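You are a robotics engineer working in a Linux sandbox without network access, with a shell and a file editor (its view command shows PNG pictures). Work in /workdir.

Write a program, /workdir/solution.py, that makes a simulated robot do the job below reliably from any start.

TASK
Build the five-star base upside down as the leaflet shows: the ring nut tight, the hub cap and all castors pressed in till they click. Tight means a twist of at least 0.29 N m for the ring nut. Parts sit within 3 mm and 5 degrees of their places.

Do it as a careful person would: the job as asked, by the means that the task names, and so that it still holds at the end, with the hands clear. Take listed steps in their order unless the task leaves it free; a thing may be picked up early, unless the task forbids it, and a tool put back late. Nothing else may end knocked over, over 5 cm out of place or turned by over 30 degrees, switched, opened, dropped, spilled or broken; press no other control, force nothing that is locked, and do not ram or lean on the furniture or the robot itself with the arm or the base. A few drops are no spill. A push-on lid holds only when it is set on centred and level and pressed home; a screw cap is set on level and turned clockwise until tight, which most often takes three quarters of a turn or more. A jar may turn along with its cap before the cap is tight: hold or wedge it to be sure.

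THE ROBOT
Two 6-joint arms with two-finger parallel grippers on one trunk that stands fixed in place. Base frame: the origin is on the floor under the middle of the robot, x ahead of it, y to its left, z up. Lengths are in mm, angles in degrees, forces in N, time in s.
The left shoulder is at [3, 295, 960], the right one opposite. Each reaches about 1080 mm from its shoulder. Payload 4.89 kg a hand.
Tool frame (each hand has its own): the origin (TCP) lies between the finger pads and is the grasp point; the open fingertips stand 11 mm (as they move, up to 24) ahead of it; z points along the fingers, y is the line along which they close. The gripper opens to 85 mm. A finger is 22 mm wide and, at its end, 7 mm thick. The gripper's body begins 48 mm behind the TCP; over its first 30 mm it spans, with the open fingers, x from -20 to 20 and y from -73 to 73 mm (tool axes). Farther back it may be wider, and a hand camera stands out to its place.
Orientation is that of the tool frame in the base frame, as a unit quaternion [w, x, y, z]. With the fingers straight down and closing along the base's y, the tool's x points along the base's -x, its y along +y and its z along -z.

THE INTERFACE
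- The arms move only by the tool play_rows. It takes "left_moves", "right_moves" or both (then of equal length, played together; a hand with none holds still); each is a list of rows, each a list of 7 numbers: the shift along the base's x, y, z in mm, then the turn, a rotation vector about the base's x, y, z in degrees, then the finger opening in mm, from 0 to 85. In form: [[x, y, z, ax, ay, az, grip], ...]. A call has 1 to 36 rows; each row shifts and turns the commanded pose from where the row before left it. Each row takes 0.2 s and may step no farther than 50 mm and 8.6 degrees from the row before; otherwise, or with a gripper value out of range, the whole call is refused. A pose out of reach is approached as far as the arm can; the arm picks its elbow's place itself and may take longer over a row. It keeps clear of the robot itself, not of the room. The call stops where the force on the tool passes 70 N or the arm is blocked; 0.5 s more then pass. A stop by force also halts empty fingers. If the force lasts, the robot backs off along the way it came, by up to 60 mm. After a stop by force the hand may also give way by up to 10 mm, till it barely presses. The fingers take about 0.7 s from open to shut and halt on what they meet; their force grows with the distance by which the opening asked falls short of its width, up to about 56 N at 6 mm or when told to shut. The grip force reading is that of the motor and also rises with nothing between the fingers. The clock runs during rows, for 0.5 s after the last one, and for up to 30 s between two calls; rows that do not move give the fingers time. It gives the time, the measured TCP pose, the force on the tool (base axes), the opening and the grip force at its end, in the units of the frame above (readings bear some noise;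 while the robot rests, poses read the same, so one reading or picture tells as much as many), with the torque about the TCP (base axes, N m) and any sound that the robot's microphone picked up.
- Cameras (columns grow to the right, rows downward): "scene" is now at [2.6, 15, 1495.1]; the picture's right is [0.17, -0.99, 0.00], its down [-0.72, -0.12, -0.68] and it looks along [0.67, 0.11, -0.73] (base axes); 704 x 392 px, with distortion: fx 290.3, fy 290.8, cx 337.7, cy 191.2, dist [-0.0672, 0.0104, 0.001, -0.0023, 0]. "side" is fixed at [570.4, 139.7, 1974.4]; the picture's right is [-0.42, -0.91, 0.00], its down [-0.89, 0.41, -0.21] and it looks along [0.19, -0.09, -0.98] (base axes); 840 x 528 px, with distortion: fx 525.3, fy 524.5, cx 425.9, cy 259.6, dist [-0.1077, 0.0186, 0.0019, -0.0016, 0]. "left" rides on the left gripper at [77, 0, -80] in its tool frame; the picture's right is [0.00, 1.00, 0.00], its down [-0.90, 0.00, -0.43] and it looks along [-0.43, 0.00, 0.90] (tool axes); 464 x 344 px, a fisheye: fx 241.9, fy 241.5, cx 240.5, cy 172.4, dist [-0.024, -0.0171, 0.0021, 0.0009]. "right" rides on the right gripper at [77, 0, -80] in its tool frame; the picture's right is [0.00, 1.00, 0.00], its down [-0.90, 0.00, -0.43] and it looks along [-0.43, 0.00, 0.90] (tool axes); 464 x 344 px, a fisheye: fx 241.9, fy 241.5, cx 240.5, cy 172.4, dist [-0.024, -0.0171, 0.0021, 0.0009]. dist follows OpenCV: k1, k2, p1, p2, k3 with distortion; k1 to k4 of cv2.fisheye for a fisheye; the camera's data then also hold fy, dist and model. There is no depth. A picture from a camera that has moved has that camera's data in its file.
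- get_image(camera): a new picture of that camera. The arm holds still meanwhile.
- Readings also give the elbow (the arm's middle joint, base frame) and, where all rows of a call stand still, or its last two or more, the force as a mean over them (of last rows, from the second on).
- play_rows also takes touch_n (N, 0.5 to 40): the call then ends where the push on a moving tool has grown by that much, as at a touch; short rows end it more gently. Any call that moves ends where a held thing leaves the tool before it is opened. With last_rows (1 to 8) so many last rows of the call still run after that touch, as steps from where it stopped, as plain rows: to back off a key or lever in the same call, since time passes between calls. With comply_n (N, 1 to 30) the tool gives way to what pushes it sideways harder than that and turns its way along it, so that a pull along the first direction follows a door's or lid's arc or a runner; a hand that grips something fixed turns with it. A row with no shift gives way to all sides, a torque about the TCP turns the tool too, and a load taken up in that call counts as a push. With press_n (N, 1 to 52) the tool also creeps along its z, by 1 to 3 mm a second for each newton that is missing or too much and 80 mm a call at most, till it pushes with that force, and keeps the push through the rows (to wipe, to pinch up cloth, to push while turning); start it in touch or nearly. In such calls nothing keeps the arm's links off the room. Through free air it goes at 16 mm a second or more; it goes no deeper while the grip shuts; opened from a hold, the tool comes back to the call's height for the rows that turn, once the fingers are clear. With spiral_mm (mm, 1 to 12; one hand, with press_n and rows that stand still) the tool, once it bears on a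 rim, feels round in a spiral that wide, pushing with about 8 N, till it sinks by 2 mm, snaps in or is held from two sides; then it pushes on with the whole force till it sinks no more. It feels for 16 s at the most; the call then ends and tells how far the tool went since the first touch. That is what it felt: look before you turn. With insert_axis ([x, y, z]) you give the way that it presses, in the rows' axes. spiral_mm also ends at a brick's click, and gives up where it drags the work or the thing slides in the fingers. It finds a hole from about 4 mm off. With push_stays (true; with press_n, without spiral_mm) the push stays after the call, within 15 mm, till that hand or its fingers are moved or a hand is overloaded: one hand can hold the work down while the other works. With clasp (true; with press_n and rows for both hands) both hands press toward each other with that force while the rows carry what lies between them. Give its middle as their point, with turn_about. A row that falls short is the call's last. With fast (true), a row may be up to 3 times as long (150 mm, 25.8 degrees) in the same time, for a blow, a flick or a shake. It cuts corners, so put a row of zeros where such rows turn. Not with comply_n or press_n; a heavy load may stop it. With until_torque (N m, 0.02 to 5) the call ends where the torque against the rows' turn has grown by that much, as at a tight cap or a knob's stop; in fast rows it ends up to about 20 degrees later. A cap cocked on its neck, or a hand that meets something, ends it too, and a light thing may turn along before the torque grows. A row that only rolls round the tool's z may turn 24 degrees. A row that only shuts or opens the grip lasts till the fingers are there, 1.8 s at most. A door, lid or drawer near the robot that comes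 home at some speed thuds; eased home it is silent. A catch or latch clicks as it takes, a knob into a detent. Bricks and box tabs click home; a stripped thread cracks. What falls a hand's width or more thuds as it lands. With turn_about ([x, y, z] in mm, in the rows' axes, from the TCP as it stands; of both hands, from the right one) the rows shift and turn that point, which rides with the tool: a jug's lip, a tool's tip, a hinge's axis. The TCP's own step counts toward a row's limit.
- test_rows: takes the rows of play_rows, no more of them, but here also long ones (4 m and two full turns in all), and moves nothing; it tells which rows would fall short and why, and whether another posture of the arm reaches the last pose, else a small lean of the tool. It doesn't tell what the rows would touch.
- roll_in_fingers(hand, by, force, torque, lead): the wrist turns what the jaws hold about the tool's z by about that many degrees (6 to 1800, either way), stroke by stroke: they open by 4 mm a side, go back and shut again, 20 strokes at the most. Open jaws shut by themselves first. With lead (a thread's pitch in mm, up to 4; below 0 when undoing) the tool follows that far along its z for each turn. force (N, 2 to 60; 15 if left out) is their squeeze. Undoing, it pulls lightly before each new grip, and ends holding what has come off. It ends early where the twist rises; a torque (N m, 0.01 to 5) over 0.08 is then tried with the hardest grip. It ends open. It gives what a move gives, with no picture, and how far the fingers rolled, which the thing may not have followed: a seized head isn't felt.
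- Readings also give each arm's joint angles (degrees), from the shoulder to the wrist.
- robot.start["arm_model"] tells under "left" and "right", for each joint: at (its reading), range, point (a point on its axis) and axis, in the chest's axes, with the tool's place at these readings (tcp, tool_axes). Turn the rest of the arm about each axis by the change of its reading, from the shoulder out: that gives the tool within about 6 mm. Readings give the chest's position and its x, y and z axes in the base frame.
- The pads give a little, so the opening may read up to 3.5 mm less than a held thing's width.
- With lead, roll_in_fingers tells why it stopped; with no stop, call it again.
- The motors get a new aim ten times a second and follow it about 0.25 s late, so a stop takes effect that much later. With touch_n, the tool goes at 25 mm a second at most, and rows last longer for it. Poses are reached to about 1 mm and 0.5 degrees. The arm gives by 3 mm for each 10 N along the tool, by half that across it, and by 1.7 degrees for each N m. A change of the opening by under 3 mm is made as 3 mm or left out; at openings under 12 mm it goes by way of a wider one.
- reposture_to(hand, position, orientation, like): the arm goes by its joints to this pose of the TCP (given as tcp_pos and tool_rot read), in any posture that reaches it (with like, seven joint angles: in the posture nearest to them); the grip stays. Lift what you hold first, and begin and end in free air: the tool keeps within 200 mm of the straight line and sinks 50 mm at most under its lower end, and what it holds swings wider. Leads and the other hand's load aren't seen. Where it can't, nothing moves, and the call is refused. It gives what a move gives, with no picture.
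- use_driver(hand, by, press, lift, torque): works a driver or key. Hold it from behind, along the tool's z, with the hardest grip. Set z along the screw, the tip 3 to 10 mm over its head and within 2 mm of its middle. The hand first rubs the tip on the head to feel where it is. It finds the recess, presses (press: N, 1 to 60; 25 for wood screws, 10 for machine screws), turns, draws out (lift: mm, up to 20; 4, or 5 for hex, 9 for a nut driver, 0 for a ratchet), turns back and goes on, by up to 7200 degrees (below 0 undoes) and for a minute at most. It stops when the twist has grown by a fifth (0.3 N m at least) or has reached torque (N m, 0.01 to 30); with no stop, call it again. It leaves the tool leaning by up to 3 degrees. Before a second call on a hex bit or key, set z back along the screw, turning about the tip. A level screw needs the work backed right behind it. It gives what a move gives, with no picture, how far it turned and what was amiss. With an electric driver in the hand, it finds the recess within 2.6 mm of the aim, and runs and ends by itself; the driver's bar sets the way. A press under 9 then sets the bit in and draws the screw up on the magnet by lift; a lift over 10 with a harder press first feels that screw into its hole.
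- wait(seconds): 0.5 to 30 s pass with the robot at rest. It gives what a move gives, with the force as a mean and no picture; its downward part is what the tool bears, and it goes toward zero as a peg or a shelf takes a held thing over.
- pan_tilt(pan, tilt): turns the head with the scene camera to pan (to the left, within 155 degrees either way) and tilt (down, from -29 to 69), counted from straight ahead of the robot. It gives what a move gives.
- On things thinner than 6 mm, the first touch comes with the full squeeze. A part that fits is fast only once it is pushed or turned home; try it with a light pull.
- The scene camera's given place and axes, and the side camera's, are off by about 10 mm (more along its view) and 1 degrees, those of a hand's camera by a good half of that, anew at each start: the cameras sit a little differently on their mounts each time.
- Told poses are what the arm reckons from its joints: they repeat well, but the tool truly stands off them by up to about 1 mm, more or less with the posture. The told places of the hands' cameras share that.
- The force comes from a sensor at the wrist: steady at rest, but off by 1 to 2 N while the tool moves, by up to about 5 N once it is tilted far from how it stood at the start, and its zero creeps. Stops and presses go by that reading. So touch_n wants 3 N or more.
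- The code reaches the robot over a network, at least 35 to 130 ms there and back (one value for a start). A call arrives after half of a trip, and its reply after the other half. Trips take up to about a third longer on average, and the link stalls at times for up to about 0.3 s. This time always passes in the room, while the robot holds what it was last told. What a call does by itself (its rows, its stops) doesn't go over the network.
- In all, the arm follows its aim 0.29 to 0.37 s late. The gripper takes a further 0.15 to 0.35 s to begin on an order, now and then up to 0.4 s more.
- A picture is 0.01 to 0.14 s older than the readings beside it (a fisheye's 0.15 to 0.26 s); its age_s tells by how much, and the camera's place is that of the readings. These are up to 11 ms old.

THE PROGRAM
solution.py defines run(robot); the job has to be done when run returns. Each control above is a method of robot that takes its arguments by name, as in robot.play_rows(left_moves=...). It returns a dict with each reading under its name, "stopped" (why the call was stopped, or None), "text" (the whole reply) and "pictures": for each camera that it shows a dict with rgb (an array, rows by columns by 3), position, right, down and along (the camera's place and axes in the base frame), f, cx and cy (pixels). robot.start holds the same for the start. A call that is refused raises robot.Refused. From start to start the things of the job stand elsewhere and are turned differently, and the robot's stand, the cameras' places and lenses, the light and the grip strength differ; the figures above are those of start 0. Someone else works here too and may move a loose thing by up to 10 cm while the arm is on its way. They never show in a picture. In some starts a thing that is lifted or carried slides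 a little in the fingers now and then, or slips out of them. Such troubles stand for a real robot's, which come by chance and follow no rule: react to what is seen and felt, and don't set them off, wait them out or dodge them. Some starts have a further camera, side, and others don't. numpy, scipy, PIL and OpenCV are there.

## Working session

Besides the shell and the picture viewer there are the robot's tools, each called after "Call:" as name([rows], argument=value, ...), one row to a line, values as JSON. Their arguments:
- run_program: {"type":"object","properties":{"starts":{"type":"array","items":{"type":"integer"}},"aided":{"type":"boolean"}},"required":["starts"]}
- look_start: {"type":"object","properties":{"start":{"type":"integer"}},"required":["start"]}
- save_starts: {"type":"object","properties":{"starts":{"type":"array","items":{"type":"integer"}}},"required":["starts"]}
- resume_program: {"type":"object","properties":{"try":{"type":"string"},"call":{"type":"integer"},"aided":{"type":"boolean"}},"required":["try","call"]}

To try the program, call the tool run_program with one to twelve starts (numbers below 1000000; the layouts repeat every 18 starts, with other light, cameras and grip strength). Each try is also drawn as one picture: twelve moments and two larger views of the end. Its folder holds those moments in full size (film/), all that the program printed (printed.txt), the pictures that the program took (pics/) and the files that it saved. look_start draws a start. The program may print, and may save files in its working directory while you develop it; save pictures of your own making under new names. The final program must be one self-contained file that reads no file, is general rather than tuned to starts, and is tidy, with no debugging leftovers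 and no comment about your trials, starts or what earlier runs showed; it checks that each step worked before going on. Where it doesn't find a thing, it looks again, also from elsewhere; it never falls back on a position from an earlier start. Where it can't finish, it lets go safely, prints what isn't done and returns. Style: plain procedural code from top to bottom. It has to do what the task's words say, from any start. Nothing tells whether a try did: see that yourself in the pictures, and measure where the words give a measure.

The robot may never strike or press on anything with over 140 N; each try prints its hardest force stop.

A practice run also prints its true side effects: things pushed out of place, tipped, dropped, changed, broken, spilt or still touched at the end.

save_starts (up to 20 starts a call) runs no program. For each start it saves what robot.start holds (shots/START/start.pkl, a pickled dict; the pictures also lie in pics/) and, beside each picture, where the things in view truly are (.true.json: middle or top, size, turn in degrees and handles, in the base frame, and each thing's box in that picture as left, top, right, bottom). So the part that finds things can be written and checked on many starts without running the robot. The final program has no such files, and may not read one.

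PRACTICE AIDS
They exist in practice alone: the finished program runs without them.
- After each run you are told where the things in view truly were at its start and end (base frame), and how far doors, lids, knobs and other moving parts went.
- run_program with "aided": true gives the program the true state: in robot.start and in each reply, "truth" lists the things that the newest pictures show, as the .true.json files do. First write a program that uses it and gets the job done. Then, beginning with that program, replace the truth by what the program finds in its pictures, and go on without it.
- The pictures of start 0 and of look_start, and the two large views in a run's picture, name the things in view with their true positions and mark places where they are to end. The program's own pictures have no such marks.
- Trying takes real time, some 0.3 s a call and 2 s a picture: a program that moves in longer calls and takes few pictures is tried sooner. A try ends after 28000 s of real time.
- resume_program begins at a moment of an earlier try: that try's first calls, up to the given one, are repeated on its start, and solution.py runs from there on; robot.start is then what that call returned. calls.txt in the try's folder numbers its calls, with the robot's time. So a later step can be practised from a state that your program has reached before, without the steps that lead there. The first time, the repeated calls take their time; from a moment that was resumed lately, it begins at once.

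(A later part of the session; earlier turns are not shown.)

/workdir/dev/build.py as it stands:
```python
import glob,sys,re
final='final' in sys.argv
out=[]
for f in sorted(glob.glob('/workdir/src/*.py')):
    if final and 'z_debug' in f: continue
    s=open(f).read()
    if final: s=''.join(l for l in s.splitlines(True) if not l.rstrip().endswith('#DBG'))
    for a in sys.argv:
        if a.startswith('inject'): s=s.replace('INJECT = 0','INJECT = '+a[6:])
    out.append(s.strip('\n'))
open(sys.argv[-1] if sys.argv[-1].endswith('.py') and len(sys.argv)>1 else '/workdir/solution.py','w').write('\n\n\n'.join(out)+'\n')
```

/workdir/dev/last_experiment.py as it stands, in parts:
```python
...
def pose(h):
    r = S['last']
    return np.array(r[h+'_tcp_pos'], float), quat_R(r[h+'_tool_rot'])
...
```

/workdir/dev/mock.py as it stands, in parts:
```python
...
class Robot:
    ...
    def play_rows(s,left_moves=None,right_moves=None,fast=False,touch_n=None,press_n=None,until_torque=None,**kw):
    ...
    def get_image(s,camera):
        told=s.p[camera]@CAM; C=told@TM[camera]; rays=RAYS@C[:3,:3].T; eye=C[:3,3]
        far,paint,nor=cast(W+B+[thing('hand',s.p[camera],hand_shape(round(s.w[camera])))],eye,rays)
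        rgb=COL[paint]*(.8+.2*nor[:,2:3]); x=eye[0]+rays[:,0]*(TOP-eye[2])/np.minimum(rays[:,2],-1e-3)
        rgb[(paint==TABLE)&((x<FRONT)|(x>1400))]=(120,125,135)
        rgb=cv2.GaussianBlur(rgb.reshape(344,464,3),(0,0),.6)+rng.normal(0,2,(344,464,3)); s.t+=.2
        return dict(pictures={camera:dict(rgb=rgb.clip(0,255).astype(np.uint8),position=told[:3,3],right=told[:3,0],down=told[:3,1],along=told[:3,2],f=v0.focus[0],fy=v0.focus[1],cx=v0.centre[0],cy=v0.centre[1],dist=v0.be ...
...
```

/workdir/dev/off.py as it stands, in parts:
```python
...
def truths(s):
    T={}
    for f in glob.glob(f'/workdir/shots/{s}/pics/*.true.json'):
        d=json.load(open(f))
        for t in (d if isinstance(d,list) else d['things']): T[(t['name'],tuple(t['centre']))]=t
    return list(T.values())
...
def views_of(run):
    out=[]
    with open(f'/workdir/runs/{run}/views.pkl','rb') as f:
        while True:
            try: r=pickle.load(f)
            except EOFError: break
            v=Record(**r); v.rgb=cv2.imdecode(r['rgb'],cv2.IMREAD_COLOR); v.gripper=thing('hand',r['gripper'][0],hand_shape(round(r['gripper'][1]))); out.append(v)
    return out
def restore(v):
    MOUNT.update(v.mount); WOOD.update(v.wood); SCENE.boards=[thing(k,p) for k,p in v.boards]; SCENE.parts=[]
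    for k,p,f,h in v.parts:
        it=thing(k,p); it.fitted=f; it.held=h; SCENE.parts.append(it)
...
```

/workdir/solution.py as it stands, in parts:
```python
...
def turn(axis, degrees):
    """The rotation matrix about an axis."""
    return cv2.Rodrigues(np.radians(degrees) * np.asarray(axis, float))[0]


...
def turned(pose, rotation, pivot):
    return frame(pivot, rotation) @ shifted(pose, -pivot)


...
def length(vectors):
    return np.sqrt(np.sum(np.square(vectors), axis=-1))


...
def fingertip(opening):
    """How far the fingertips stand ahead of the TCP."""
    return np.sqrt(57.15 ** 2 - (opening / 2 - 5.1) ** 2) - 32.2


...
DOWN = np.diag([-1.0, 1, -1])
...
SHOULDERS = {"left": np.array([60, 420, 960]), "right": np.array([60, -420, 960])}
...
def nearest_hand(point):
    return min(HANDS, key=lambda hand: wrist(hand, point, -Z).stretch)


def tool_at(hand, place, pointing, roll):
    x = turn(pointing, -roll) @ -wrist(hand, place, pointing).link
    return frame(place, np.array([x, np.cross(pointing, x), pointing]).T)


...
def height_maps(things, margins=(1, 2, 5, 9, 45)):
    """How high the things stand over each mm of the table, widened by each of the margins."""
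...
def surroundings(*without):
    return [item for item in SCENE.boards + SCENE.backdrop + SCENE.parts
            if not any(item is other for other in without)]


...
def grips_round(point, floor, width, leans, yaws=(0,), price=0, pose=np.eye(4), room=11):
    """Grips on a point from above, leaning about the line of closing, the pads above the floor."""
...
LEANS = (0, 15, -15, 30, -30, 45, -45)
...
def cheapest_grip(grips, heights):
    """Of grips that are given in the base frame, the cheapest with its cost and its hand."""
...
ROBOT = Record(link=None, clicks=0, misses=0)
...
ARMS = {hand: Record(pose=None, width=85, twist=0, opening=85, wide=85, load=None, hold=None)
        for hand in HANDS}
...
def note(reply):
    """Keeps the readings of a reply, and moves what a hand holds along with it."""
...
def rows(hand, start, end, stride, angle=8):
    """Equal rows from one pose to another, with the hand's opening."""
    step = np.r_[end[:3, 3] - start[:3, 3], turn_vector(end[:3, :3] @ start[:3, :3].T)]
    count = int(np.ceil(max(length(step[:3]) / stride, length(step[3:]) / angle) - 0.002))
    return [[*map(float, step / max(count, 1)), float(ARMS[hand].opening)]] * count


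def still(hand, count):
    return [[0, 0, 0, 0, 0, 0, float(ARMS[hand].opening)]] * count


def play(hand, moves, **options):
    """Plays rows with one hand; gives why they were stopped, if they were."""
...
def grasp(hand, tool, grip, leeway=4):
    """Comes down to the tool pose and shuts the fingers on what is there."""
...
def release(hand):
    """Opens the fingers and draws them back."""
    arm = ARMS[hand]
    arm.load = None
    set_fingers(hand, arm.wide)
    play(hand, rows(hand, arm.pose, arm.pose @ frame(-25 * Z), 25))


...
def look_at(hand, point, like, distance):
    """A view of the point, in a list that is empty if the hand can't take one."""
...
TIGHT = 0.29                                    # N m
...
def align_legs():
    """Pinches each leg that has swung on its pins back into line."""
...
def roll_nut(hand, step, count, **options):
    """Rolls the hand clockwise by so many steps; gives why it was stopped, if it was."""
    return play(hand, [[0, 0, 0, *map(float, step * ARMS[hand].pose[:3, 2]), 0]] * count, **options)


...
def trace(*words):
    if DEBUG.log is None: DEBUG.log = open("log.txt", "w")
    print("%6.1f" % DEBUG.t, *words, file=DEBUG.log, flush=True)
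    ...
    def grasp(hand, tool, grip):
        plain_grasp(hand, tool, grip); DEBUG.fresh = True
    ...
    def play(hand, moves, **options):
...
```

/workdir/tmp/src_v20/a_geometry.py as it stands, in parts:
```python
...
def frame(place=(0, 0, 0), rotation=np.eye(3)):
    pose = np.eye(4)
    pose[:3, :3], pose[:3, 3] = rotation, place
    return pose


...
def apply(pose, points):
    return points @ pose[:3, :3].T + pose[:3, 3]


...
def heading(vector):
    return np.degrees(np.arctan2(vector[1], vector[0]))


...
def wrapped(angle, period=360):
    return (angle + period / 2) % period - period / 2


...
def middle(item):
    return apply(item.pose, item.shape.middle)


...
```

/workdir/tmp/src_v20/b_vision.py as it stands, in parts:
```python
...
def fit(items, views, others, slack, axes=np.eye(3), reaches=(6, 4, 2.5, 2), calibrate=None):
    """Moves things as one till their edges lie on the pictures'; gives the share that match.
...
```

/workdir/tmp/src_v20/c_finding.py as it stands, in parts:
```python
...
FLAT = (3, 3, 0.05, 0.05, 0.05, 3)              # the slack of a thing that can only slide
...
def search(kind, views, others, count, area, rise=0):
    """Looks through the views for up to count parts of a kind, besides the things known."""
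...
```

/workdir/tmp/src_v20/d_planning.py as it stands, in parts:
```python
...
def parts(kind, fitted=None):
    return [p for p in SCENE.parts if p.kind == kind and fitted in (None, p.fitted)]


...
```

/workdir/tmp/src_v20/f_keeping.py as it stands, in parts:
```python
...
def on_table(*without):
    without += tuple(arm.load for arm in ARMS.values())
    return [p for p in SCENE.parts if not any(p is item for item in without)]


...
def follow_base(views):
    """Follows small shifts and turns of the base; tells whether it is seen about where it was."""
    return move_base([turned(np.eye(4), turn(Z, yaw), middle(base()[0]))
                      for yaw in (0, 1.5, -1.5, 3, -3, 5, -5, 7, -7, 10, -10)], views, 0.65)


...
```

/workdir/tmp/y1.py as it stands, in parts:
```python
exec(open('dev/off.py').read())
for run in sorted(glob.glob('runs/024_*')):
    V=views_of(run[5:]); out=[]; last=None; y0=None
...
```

Call:
resume_program(try="025_start83", call=159, aided=true)

```text
start 83: the program ran to its end; ended at 419 s after 100 calls; force stops 0; side effects: none; picture: runs/027_start83/film.png
truly, at the start (base frame, mm): star base hub middle [918.0, 152.0, 777.0], turned -75.0 degrees; star base leg middle [809.0, 730.0, 764.0], turned 0.0 degrees; castor bush middle [730.0, -139.0, 762.0], turned 65.0 degrees; star base leg middle [809.0, 668.0, 764.0], turned 0.0 degrees; castor bush middle [898.0, -91.0, 753.0], turned -105.0 degrees; star base leg middle [809.0, 606.0, 764.0], turned 0.0 degrees; castor bush middle [707.0, -197.0, 753.0], turned 67.0 degrees; star base leg middle [809.0, 544.0, 764.0], turned 0.0 degrees; castor bush middle [808.0, -317.0, 762.0], turned -104.0 degrees; star base leg middle [809.0, 482.0, 764.0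], turned 0.0 degrees; castor bush middle [735.0, -432.0, 750.0], turned -165.0 degrees; clamp plate middle [1020.0, 688.0, 758.0], turned -90.0 degrees; soft tread castor middle [800.0, -49.0, 762.0], turned 22.0 degrees; soft tread castor middle [831.0, -121.0, 771.0], turned -117.0 degrees; soft tread castor middle [823.0, -418.0, 768.0], turned 57.0 degrees; soft tread castor middle [971.0, -73.0, 762.0], turned 125.0 degrees
truly, at the end (base frame, mm): star base hub middle [821.0, 181.0, 777.0], turned -83.0 degrees; star base leg middle [702.0, 244.0, 755.0], turned 153.0 degrees; castor bush middle [730.0, -139.0, 762.0], turned 65.0 degrees; star base leg middle [954.0, 200.0, 755.0], turned 8.0 degrees; castor bush middle [898.0, -91.0, 753.0], turned -105.0 degrees; star base leg middle [724.0, 89.0, 755.0], turned -136.0 degrees; castor bush middle [707.0, -197.0, 753.0], turned 67.0 degrees; star base leg middle [845.0, 314.0, 755.0], turned 80.0 degrees; castor bush middle [808.0, -317.0, 762.0], turned -104.0 degrees; star base leg middle [878.0, 61.0, 755.0], turned -65.0 degrees; castor bush middle [735.0, -432.0, 750.0], turned -165.0 degrees; clamp plate middle [821.0, 181.0, 779.0], turned 143.0 degrees; soft tread castor middle [800.0, -49.0, 762.0], turned 22.0 degrees; soft tread castor middle [831.0, -121.0, 771.0], turned -117.0 degrees; soft tread castor middle [823.0, -418.0, 768.0], turned 57.0 degrees; soft tread castor middle [971.0, -73.0, 762.0], turned 125.0 degrees
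 706,252:149 leg 955,195:5 leg 720,95:-139 leg 852,314:77 leg 872,59:-67 ate 821,183:140
1.56 F [1.1 4.5 1.1] Mz -0.13 | hub 821,183:-85 leg 706,251:150 leg 955,195:6 leg 720,95:-139 leg 851,314:77 leg 873,59:-67 ate 821,183:141
1.67 F [-0.2  3.8  0.1] Mz -0.32 | hub 821,183:-85 leg 706,251:150 leg 955,195:6 leg 720,95:-139 leg 851,314:77 leg 873,59:-67 ate 821,183:141
2.03 F [ 0.4  3.7 -0.1] Mz -0.10 | hub 821,183:-85 leg 705,250:150 leg 954,196:6 leg 721,94:-138 leg 850,314:78 leg 873,60:-67 ate 821,183:141
2.14 F [ 1.2  3.9 -0.2] Mz -0.08 | hub 821,183:-85 leg 705,250:150 leg 954,196:6 leg 721,94:-138 leg 850,314:78 leg 873,60:-67 ate 821,183:141
2.50 F [0.6 4.  1.1] Mz -0.28 | hub 821,182:-84 leg 704,249:151 leg 954,197:6 leg 722,93:-138 leg 849,314:78 leg 874,60:-66 ate 821,182:141
2.50 F [ 0.8  3.3 -0.5] Mz -0.04 | hub 821,182:-84 leg 704,249:151 leg 954,197:6 leg 722,93:-138 leg 849,314:78 leg 874,60:-66 ate 821,182:141
2.61 F [ 1.4  5.  -0.1] Mz -0.05 | hub 821,182:-84 leg 704,249:151 leg 954,197:6 leg 722,93:-138 leg 849,314:78 leg 874,60:-66 ate 821,182:141
3.12 F [ 0.3  3.5 -0.2] Mz 0.20 | hub 821,182:-84 leg 704,247:151 leg 954,198:7 leg 722,92:-137 leg 848,314:79 leg 876,60:-66 ate 821,182:142
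3.12 F [0.2 4.8 0.7] Mz -0.15 | hub 821,182:-84 leg 704,247:151 leg 954,198:7 leg 722,92:-137 leg 848,314:79 leg 876,60:-66 ate 821,182:142
3.23 F [-0.3  4.1 -0.5] Mz -0.17 | hub 821,182:-84 leg 704,247:151 leg 954,198:7 leg 723,91:-137 leg 848,314:79 leg 876,60:-66 ate 821,182:142
3.34 F [-0.7  4.6  1.5] Mz -0.19 | hub 821,182:-84 leg 704,247:151 leg 954,198:7 leg 723,91:-137 leg 847,314:79 leg 876,60:-66 ate 821,182:142
3.70 F [0.1 5.2 1. ] Mz -0.01 | hub 821,182:-83 leg 703,246:152 leg 954,199:8 leg 723,90:-137 leg 846,314:79 leg 877,60:-65 ate 821,182:143
3.92 F [-0.2  4.4 -0.3] Mz -0.13 | hub 821,182:-83 leg 703,245:152 leg 954,199:8 leg 723,90:-137 leg 846,314:79 leg 877,60:-65 ate 821,182:143
4.06 F [-0.4  4.5 -0.3] Mz -0.08 | hub 821,182:-83 leg 703,245:152 leg 954,199:8 leg 724,90:-137 leg 846,314:79 leg 877,60:-65 ate 821,182:143
4.28 F [ 0.6  4.  -0.2] Mz 0.06 | hub 821,181:-83 leg 703,245:152 leg 954,200:8 leg 724,89:-136 leg 846,314:80 leg 877,60:-65 ate 821,181:143
4.53 F [0.4 4.1 0.1] Mz -0.03 | hub 821,181:-83 leg 702,244:153 leg 954,200:8 leg 724,89:-136 leg 845,314:80 leg 878,61:-65 ate 821,181:143
4.64 F [0.7 5.  0.9] Mz -0.13 | hub 821,181:-83 leg 702,244:153 leg 954,200:8 leg 724,89:-136 leg 845,314:80 leg 878,61:-65 ate 821,181:143
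```

```bash
cd /workdir; cat runs/027_start83/printed.txt | cut -c1-200
```

```text
start hub [821.0, 183.0, 777.0] -86.0 legs dir/yaw 0.5/1 -0.0/0 0.7/1 0.7/0 0.7/1 plate [([820.0, 183.0, 779.0], 140.0)]
gripped 0 hub [821.0, 183.0, 777.0] -86.0 legs dir/yaw 0.5/1 -0.0/0 0.7/1 0.7/0 0.7/1 plate [([820.0, 183.0, 779.0], 140.0)]
rolled 0 hub [821.0, 183.0, 777.0] -86.0 legs dir/yaw 0.5/1 -0.0/0 0.7/1 0.7/0 0.7/1 plate [([820.0, 183.0, 779.0], 140.0)]
released 0 hub [821.0, 183.0, 777.0] -86.0 legs dir/yaw 0.5/1 -0.0/0 0.7/1 0.7/0 0.7/1 plate [([820.0, 183.0, 779.0], 140.0)]
gripped 1 hub [821.0, 183.0, 777.0] -86.0 legs dir/yaw 0.5/1 -0.0/0 0.7/1 0.7/0 0.7/1 plate [([820.0, 183.0, 779.0], 140.0)]
rolled 1 hub [821.0, 183.0, 777.0] -86.0 legs dir/yaw 0.5/1 -0.0/0 0.7/1 0.7/1 0.7/1 plate [([820.0, 183.0, 779.0], 140.0)]
released 1 hub [821.0, 183.0, 777.0] -86.0 legs dir/yaw 0.5/1 -0.0/0 0.7/1 0.7/1 0.7/1 plate [([820.0, 183.0, 779.0], 140.0)]
gripped 2 hub [821.0, 183.0, 777.0] -86.0 legs dir/yaw 0.5/1 -0.0/0 0.7/1 0.7/1 0.7/1 plate [([820.0, 183.0, 779.0], 140.0)]
rolled 2 hub [821.0, 183.0, 777.0] -86.0 legs dir/yaw 0.5/1 -0.0/0 0.7/1 0.7/1 0.7/1 plate [([820.0, 183.0, 779.0], 140.0)]
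released 2 hub [821.0, 183.0, 777.0] -86.0 legs dir/yaw 0.5/1 -0.0/0 0.7/1 0.7/1 0.7/1 plate [([820.0, 183.0, 779.0], 140.0)]
gripped 3 hub [821.0, 183.0, 777.0] -86.0 legs dir/yaw 0.5/1 -0.0/0 0.7/1 0.7/1 0.7/1 plate [([820.0, 183.0, 779.0], 140.0)]
rolled 3 hub [821.0, 183.0, 777.0] -86.0 legs dir/yaw 0.5/1 -0.0/0 0.7/1 0.7/1 0.7/1 plate [([821.0, 183.0, 779.0], 140.0)]
twist 0.04 roll -11.8 hub [821.0, 183.0, 777.0] -86.0 legs dir/yaw 0.5/1 -0.0/0 0.7/1 0.7/1 0.7/1 plate [([821.0, 183.0, 779.0], 140.0)]
twist 0.60 roll -12.0 hub [821.0, 183.0, 777.0] -86.0 legs dir/yaw 0.5/1 -0.0/0 0.7/1 0.7/1 0.7/1 plate [([821.0, 183.0, 779.0], 140.0)]
released 3 hub [821.0, 183.0, 777.0] -86.0 legs dir/yaw 0.5/1 -0.0/0 0.7/1 0.7/1 0.7/1 plate [([821.0, 183.0, 779.0], 140.0)]
before | hub 821,183:-86 leg 706,253:149 leg 955,194:5 leg 719,96:-139 leg 852,314:77 leg 871,59:-68 ate 821,183:140
pinched | hub 822,183:-86 leg 707,254:149 leg 955,194:5 leg 719,97:-140 leg 854,314:76 leg 871,59:-68 ate 821,183:139
0.00 F [ 0.9  0.5 -0.3] Mz -0.03 | hub 822,183:-86 leg 707,254:149 leg 955,194:5 leg 719,97:-140 leg 854,314:76 leg 871,59:-68 ate 821,183:139
0.14 F [-0.6  0.3  0.4] Mz -0.01 | hub 822,183:-86 leg 707,254:149 leg 955,194:5 leg 719,97:-140 leg 854,314:76 leg 871,59:-68 ate 821,183:139
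0.25 F [ 0.1  3.7 -0.3] Mz -0.24 | hub 822,183:-86 leg 707,254:149 leg 955,194:5 leg 719,97:-140 leg 854,314:76 leg 871,59:-68 ate 821,183:139
0.36 F [ 2.6  3.1 -0.3] Mz -0.06 | hub 822,183:-86 leg 707,254:149 leg 955,194:5 leg 719,97:-140 leg 853,314:76 leg 871,59:-68 ate 821,183:140
0.83 F [-0.2  3.6 -0.3] Mz -0.11 | hub 822,183:-86 leg 706,253:149 leg 955,194:5 leg 720,96:-139 leg 852,314:77 leg 872,59:-68 ate 821,183:140
0.98 F [0.3 3.7 1.4] Mz -0.07 | hub 822,183:-86 leg 706,252:149 leg 955,194:5 leg 720,96:-139 leg 852,314:77 leg 872,59:-68 ate 821,183:140
1.20 F [ 2.2  2.8 -0.2] Mz -0.03 | hub 822,183:-86 leg 706,252:149 leg 955,195:5 leg 720,95:-139 leg 852,314:77 leg 872,59:-68 ate 821,183:140
1.34 F [0.3 4.2 0.7] Mz -0.18 | hub 822,183:-86 leg 706,252:149 leg 955,195:5 leg 720,95:-139 leg 852,314:77 leg 872,59:-67 ate 821,183:140
1.56 F [1.1 4.5 1.1] Mz -0.13 | hub 821,183:-85 leg 706,251:150 leg 955,195:6 leg 720,95:-139 leg 851,314:77 leg 873,59:-67 ate 821,183:141
1.67 F [-0.2  3.8  0.1] Mz -0.32 | hub 821,183:-85 leg 706,251:150 leg 955,195:6 leg 720,95:-139 leg 851,314:77 leg 873,59:-67 ate 821,183:141
2.03 F [ 0.4  3.7 -0.1] Mz -0.10 | hub 821,183:-85 leg 705,250:150 leg 954,196:6 leg 721,94:-138 leg 850,314:78 leg 873,60:-67 ate 821,183:141
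2.14 F [ 1.2  3.9 -0.2] Mz -0.08 | hub 821,183:-85 leg 705,250:150 leg 954,196:6 leg 721,94:-138 leg 850,314:78 leg 873,60:-67 ate 821,183:141
2.50 F [0.6 4.  1.1] Mz -0.28 | hub 821,182:-84 leg 704,249:151 leg 954,197:6 leg 722,93:-138 leg 849,314:78 leg 874,60:-66 ate 821,182:141
2.50 F [ 0.8  3.3 -0.5] Mz -0.04 | hub 821,182:-84 leg 704,249:151 leg 954,197:6 leg 722,93:-138 leg 849,314:78 leg 874,60:-66 ate 821,182:141
2.61 F [ 1.4  5.  -0.1] Mz -0.05 | hub 821,182:-84 leg 704,249:151 leg 954,197:6 leg 722,93:-138 leg 849,314:78 leg 874,60:-66 ate 821,182:141
3.12 F [ 0.3  3.5 -0.2] Mz 0.20 | hub 821,182:-84 leg 704,247:151 leg 954,198:7 leg 722,92:-137 leg 848,314:79 leg 876,60:-66 ate 821,182:142
3.12 F [0.2 4.8 0.7] Mz -0.15 | hub 821,182:-84 leg 704,247:151 leg 954,198:7 leg 722,92:-137 leg 848,314:79 leg 876,60:-66 ate 821,182:142
3.23 F [-0.3  4.1 -0.5] Mz -0.17 | hub 821,182:-84 leg 704,247:151 leg 954,198:7 leg 723,91:-137 leg 848,314:79 leg 876,60:-66 ate 821,182:142
3.34 F [-0.7  4.6  1.5] Mz -0.19 | hub 821,182:-84 leg 704,247:151 leg 954,198:7 leg 723,91:-137 leg 847,314:79 leg 876,60:-66 ate 821,182:142
3.70 F [0.1 5.2 1. ] Mz -0.01 | hub 821,182:-83 leg 703,246:152 leg 954,199:8 leg 723,90:-137 leg 846,314:79 leg 877,60:-65 ate 821,182:143
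3.92 F [-0.2  4.4 -0.3] Mz -0.13 | hub 821,182:-83 leg 703,245:152 leg 954,199:8 leg 723,90:-137 leg 846,314:79 leg 877,60:-65 ate 821,182:143
4.06 F [-0.4  4.5 -0.3] Mz -0.08 | hub 821,182:-83 leg 703,245:152 leg 954,199:8 leg 724,90:-137 leg 846,314:79 leg 877,60:-65 ate 821,182:143
4.28 F [ 0.6  4.  -0.2] Mz 0.06 | hub 821,181:-83 leg 703,245:152 leg 954,200:8 leg 724,89:-136 leg 846,314:80 leg 877,60:-65 ate 821,181:143
4.53 F [0.4 4.1 0.1] Mz -0.03 | hub 821,181:-83 leg 702,244:153 leg 954,200:8 leg 724,89:-136 leg 845,314:80 leg 878,61:-65 ate 821,181:143
4.64 F [0.7 5.  0.9] Mz -0.13 | hub 821,181:-83 leg 702,244:153 leg 954,200:8 leg 724,89:-136 leg 845,314:80 leg 878,61:-65 ate 821,181:143
```

```bash
cd /workdir; ls shots; cat > tmp/y2.py <<'EOF'
exec(open('dev/off.py').read())
import re,collections
T={}
for s in os.listdir('shots'):
    h=[t for t in truths(s) if 'hub' in t['name']]
    if h: T[int(s)]=h[0]
E=collections.defaultdict(list)
for f in sorted(glob.glob('runs/0[12]*/log.txt')):
    s=int(re.search(r'start(\d+)',f).group(1)); L=open(f).read()
    m=re.findall(r'inspect \S+ hub \[(.*?)\] z\[.*?\] yaw (\S+)',L)
    if m: E[s%18].append((s,[float(x) for x in m[0][0].split()][:2],float(m[0][1])))
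allm=[]
for k in sorted(E):
    t=[v for s,v in T.items() if s%18==k]
    if not t: continue
    d=[wrapped(e[2]-t[0]['yaw']-90,72) for e in E[k]]
    allm.append(np.median(d))
    print(k,t[0]['centre'][:2],t[0]['yaw'],' '.join('%d:%.1f'%(e[0],x) for e,x in zip(E[k],d)))
print(np.mean(allm),np.std(allm))
EOF
python3 tmp/y2.py
```

```text
0
1
10
11
12
13
14
15
16
17
2
3
4
5
6
7
8
9
0 [852.0, 80.0] -78.0 18:-0.3 36:-0.3 54:-0.4 72:-0.4
1 [813.0, 196.0] -74.0 19:-1.2 37:-0.3 55:-0.1 73:-0.2
2 [881.0, 151.0] -119.0 20:0.2 38:0.0 56:0.3 74:0.1
3 [804.0, 267.0] -82.0 21:0.1 39:0.2 57:0.3 75:0.1
4 [898.0, 255.0] -76.0 22:0.0 40:0.0 58:-0.1 76:0.1
5 [791.0, 230.0] -80.0 23:-0.2 41:-0.4 59:-0.4 77:-0.3
6 [877.0, 134.0] -75.0 24:2.6 42:-0.4 60:-0.5 78:-0.5
7 [855.0, 230.0] -72.0 25:5.3 43:-0.1 61:-0.2 79:-0.2
8 [779.0, 215.0] -70.0 26:0.5 44:0.4 62:0.4
9 [918.0, 172.0] -68.0 27:-0.3 45:0.4 63:-0.6
10 [779.0, 202.0] -80.0 28:-0.3 46:-0.4 64:-0.5 82:-0.3
11 [918.0, 152.0] -75.0 29:-0.3 47:-0.3 65:-0.2
12 [901.0, 237.0] -67.0 12:0.7 30:0.4 48:0.3 66:0.3 84:0.2
13 [869.0, 142.0] -92.0 13:-0.4 31:-0.2 49:-0.1 67:-0.2
14 [920.0, 256.0] -56.0 14:0.4 50:0.0 68:0.1
15 [812.0, 127.0] -94.0 15:0.9 33:0.1 51:0.1 69:0.2
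16 [873.0, 182.0] -60.0 16:0.4 34:0.1 52:0.2 70:0.2
17 [891.0, 217.0] -114.0 17:0.1 35:0.6 35:0.2 53:0.4 71:0.4
-0.04722222222222309 0.2751122105524615
```

```bash
cd /workdir; cat > tmp/y3.py <<'EOF'
exec(open('dev/off.py').read())
import re
allo=[]
for run in sorted(glob.glob('runs/024_*')):
    V=views_of(run[5:]); L=open(run+'/log.txt').read().splitlines()
    k=[i for i,l in enumerate(L) if re.match(r'\s*\S+ leg \d',l)][0]
    idx=[int(l.split()[2]) for l in L[:k] if ' view ' in l][-2:]
    after=idx[1]+1
    y0=[heading(p[1][:3,0]) for v in V for p in v.parts if p[0]=='hub' and p[2]][0]
    rows_=[]
    for ids in (idx,[after]):
        restore(V[ids[0]]); views=[V[i] for i in ids]
        if ids==[after]: parts('nut')[0].pose=parts('hub')[0].pose@frame(47.6*Z)
        follow_base(views); hub=parts('hub')[0]
        legs=sorted(parts('leg'),key=lambda p:heading(middle(p)-middle(hub)))
        for leg in legs: fit([leg],views,on_table(),FLAT,reaches=(8,4,2))
        c=np.mean([leg.pose[:3,3] for leg in legs],0)
        d=[wrapped(heading(middle(l)-c)-y0,72) for l in legs]; yw=[wrapped(heading(l.pose[:3,0])-y0,72) for l in legs]
        inner=[wrapped(heading(apply(l.pose,9*X)-c)-y0,72) for l in legs]
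        rows_.append((np.mean(d),np.mean(yw),np.mean(inner)))
        if ids is idx: print(run[9:],'dir',np.round(d,2),'yaw',np.round(yw,2),end=' '); allo.append(d)
    print('mean dir/yaw/inner',np.round(rows_[0],2),'after',np.round(np.subtract(rows_[1],rows_[0]),2))
allo=np.array(allo); print(allo.mean(),allo.mean(1).std(),(allo-allo.mean(1)[:,None]).std())
EOF
python3 tmp/y3.py
```

```text
Traceback (most recent call last):
  File "/workdir/tmp/y3.py", line 14, in <module>
    follow_base(views); hub=parts('hub')[0]
    ~~~~~~~~~~~^^^^^^^
  File "/workdir/src/f_keeping.py", line 83, in follow_base
    return move_base([turned(np.eye(4), turn(Z, yaw), middle(base()[0]))
  File "/workdir/src/f_keeping.py", line 75, in move_base
    trace("base", round(best[0], 2), len(moves), change(fitted[0].pose, best[1][0].pose))  #DBG
                                                 ^^^^^^
NameError: name 'change' is not defined. Did you mean: 'range'?
```

```bash
cd /workdir; echo "def change(a, b): return ''" >> dev/off.py; python3 tmp/y3.py
```

```text
start67 dir [0.41 0.49 0.32 0.29 0.19] yaw [0.33 0.25 0.25 0.63 0.22] mean dir/yaw/inner [0.34 0.34 0.36] after [-0.07 -0.04 -0.13]
start68 dir [0.13 0.15 0.25 0.41 0.2 ] yaw [0.15 0.09 0.27 0.46 0.08] mean dir/yaw/inner [0.23 0.21 0.27] after [-0.09  0.08 -0.46]
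start69 dir [0.5  0.23 0.03 0.11 0.64] yaw [ 0.63  0.01 -0.1   0.4   0.9 ] mean dir/yaw/inner [0.3  0.37 0.16] after [-0.01  0.07 -0.19]
start70 dir [0.36 0.42 0.1  0.47 0.61] yaw [0.34 0.3  0.08 0.69 1.01] mean dir/yaw/inner [0.39 0.48 0.2 ] after [-0.04 -0.02 -0.07]
start71 dir [ 0.12 -0.59 -0.04 -0.18  0.15] yaw [-0.12 -0.77  0.21  0.05  0.42] mean dir/yaw/inner [-0.11 -0.04 -0.25] after [ 0.01  0.09 -0.17]
start72 dir [0.57 0.35 0.31 0.12 0.14] yaw [0.55 0.15 0.52 0.17 0.32] mean dir/yaw/inner [0.3  0.34 0.2 ] after [-0.09 -0.   -0.28]
start73 dir [-0.13  0.44  0.21  0.12 -0.35] yaw [-0.03  0.36  0.59  0.02 -0.48] mean dir/yaw/inner [ 0.06  0.09 -0.02] after [-0.07 -0.01 -0.21]
start74 dir [ 0.4   0.17  0.16 -0.06  0.13] yaw [ 0.25  0.2  -0.1   0.05  0.08] mean dir/yaw/inner [0.16 0.09 0.3 ] after [-0.07 -0.03 -0.18]
start76 dir [-0.15 -0.23 -0.04  0.29  0.28] yaw [-0.17 -0.44 -0.09  0.78  0.34] mean dir/yaw/inner [ 0.03  0.08 -0.09] after [-0.18 -0.15 -0.23]
start78 dir [0.18 0.17 0.03 0.13 0.46] yaw [0.57 0.19 0.17 0.5  0.66] mean dir/yaw/inner [ 0.2   0.42 -0.27] after [-0.09 -0.01 -0.27]
start79 dir [-0.09  0.2  -0.25  0.11 -0.56] yaw [-0.14  0.28 -0.16  0.71 -0.5 ] mean dir/yaw/inner [-0.12  0.04 -0.44] after [-0.02 -0.04  0.02]
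start84 dir [-0.14  0.07  0.21  0.1   0.03] yaw [-0.21  0.04  0.24  0.53  0.17] mean dir/yaw/inner [ 0.05  0.15 -0.16] after [-0.05 -0.   -0.14]
0.15289699775787494 0.16344439786170567 0.19437939209619223
```

```bash
cd /workdir; cat > dev/x_ab.py <<'EOF'
def truth_raw(tag):
    T = ROBOT.link.get_image(camera="scene").get("truth", [])
    trace("TRUTH", tag, "|", *["%s %.0f,%.0f:%.0f" % (t["name"][-3:], *t["centre"][:2], t["yaw"]) for t in T if "star" in t["name"]])
def variant():
    T = ROBOT.link.start["truth"]; h = [t for t in T if "hub" in t["name"]][0]
    return {(869, 142): "A", (852, 80): "A", (918, 152): "A", (812, 127): "B", (873, 182): "B", (813, 196): "B"}.get(tuple(int(x) for x in h["centre"][:2]), "C")
plain_advance = advance
def advance(kind):
    plain_advance(kind); truth_raw(kind)
def tighten():
    V = variant(); trace("VARIANT", V)
    align_legs()
    hub, nut = parts("hub")[0], parts("nut")[0]
    place = hub.pose[:3, 3] + (50.5 + fingertip(55)) * Z
    hand = nearest_hand(place); arm = ARMS[hand]
    for k in range(6):
        grasp(hand, tool_at(hand, place, -Z, 156), Record(width=55, opening=70))
        if V == "A" or k < 3:
            snug = roll_nut(hand, 8.5, 36, press_n=8, until_torque=0.18)
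        else:
            snug = roll_nut(hand, 8.5, 16, press_n=8, until_torque=0.18)
            if not snug:
                play(hand, still(hand, 3), press_n=16)
                snug = roll_nut(hand, 1.5, 108, press_n=16, until_torque=0.18)
        truth_raw("stroke %d" % k); twist = 0
        for force in ((20, 20, 20, 25, 30, 35, 40) if V != "C" else (30, 30, 30, 30, 30, 35, 40)) if snug else ():
            roll_nut(hand, 0.75, 2, press_n=force)
            play(hand, still(hand, 3), press_n=force)
            twist = max(twist, arm.twist - arm.idle_twist)
            truth_raw("twist %.2f" % twist)
            if twist > (1.45 if V == "C" else 1.8) * TIGHT: break
        release(hand)
        trace("stroke", snug, round(twist, 2))
        if twist > 1.2 * TIGHT: break
    nut.pose = hub.pose @ frame(47.6 * Z)
    views = [view for yaw in (-35, 35) for view in look_at(hand, middle(hub), turn(Z, yaw) @ DOWN, 300)]
    follow_base(views); truth_raw("after")
    leg = min(parts("leg"), key=lambda p: length(middle(p) - SHOULDERS[hand]))
    grips = grips_round((150, 0, 22), 9, 26, LEANS[:5], (0, 180), pose=leg.pose, room=24)
    cost, hand, grip = cheapest_grip(grips, height_maps(surroundings(leg))); arm = ARMS[hand]
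    grasp(hand, grip.pose, grip); start = arm.pose; last = start
    for k in range(21):
        goal = turned(start, turn(Z, 0.8 + 0.11 * k), hub.pose[:3, 3])
        note(ROBOT.link.play_rows(**{hand + "_moves": rows(hand, last, goal, 5)})); last = goal
        truth_raw("vernier %d" % k)
    release(hand)
    raise KeyError("end of test")
EOF
python3 dev/build.py && cat dev/x_ab.py >> solution.py; python3 -c "import ast;ast.parse(open('solution.py').read())"
```

```text
(no output)
```

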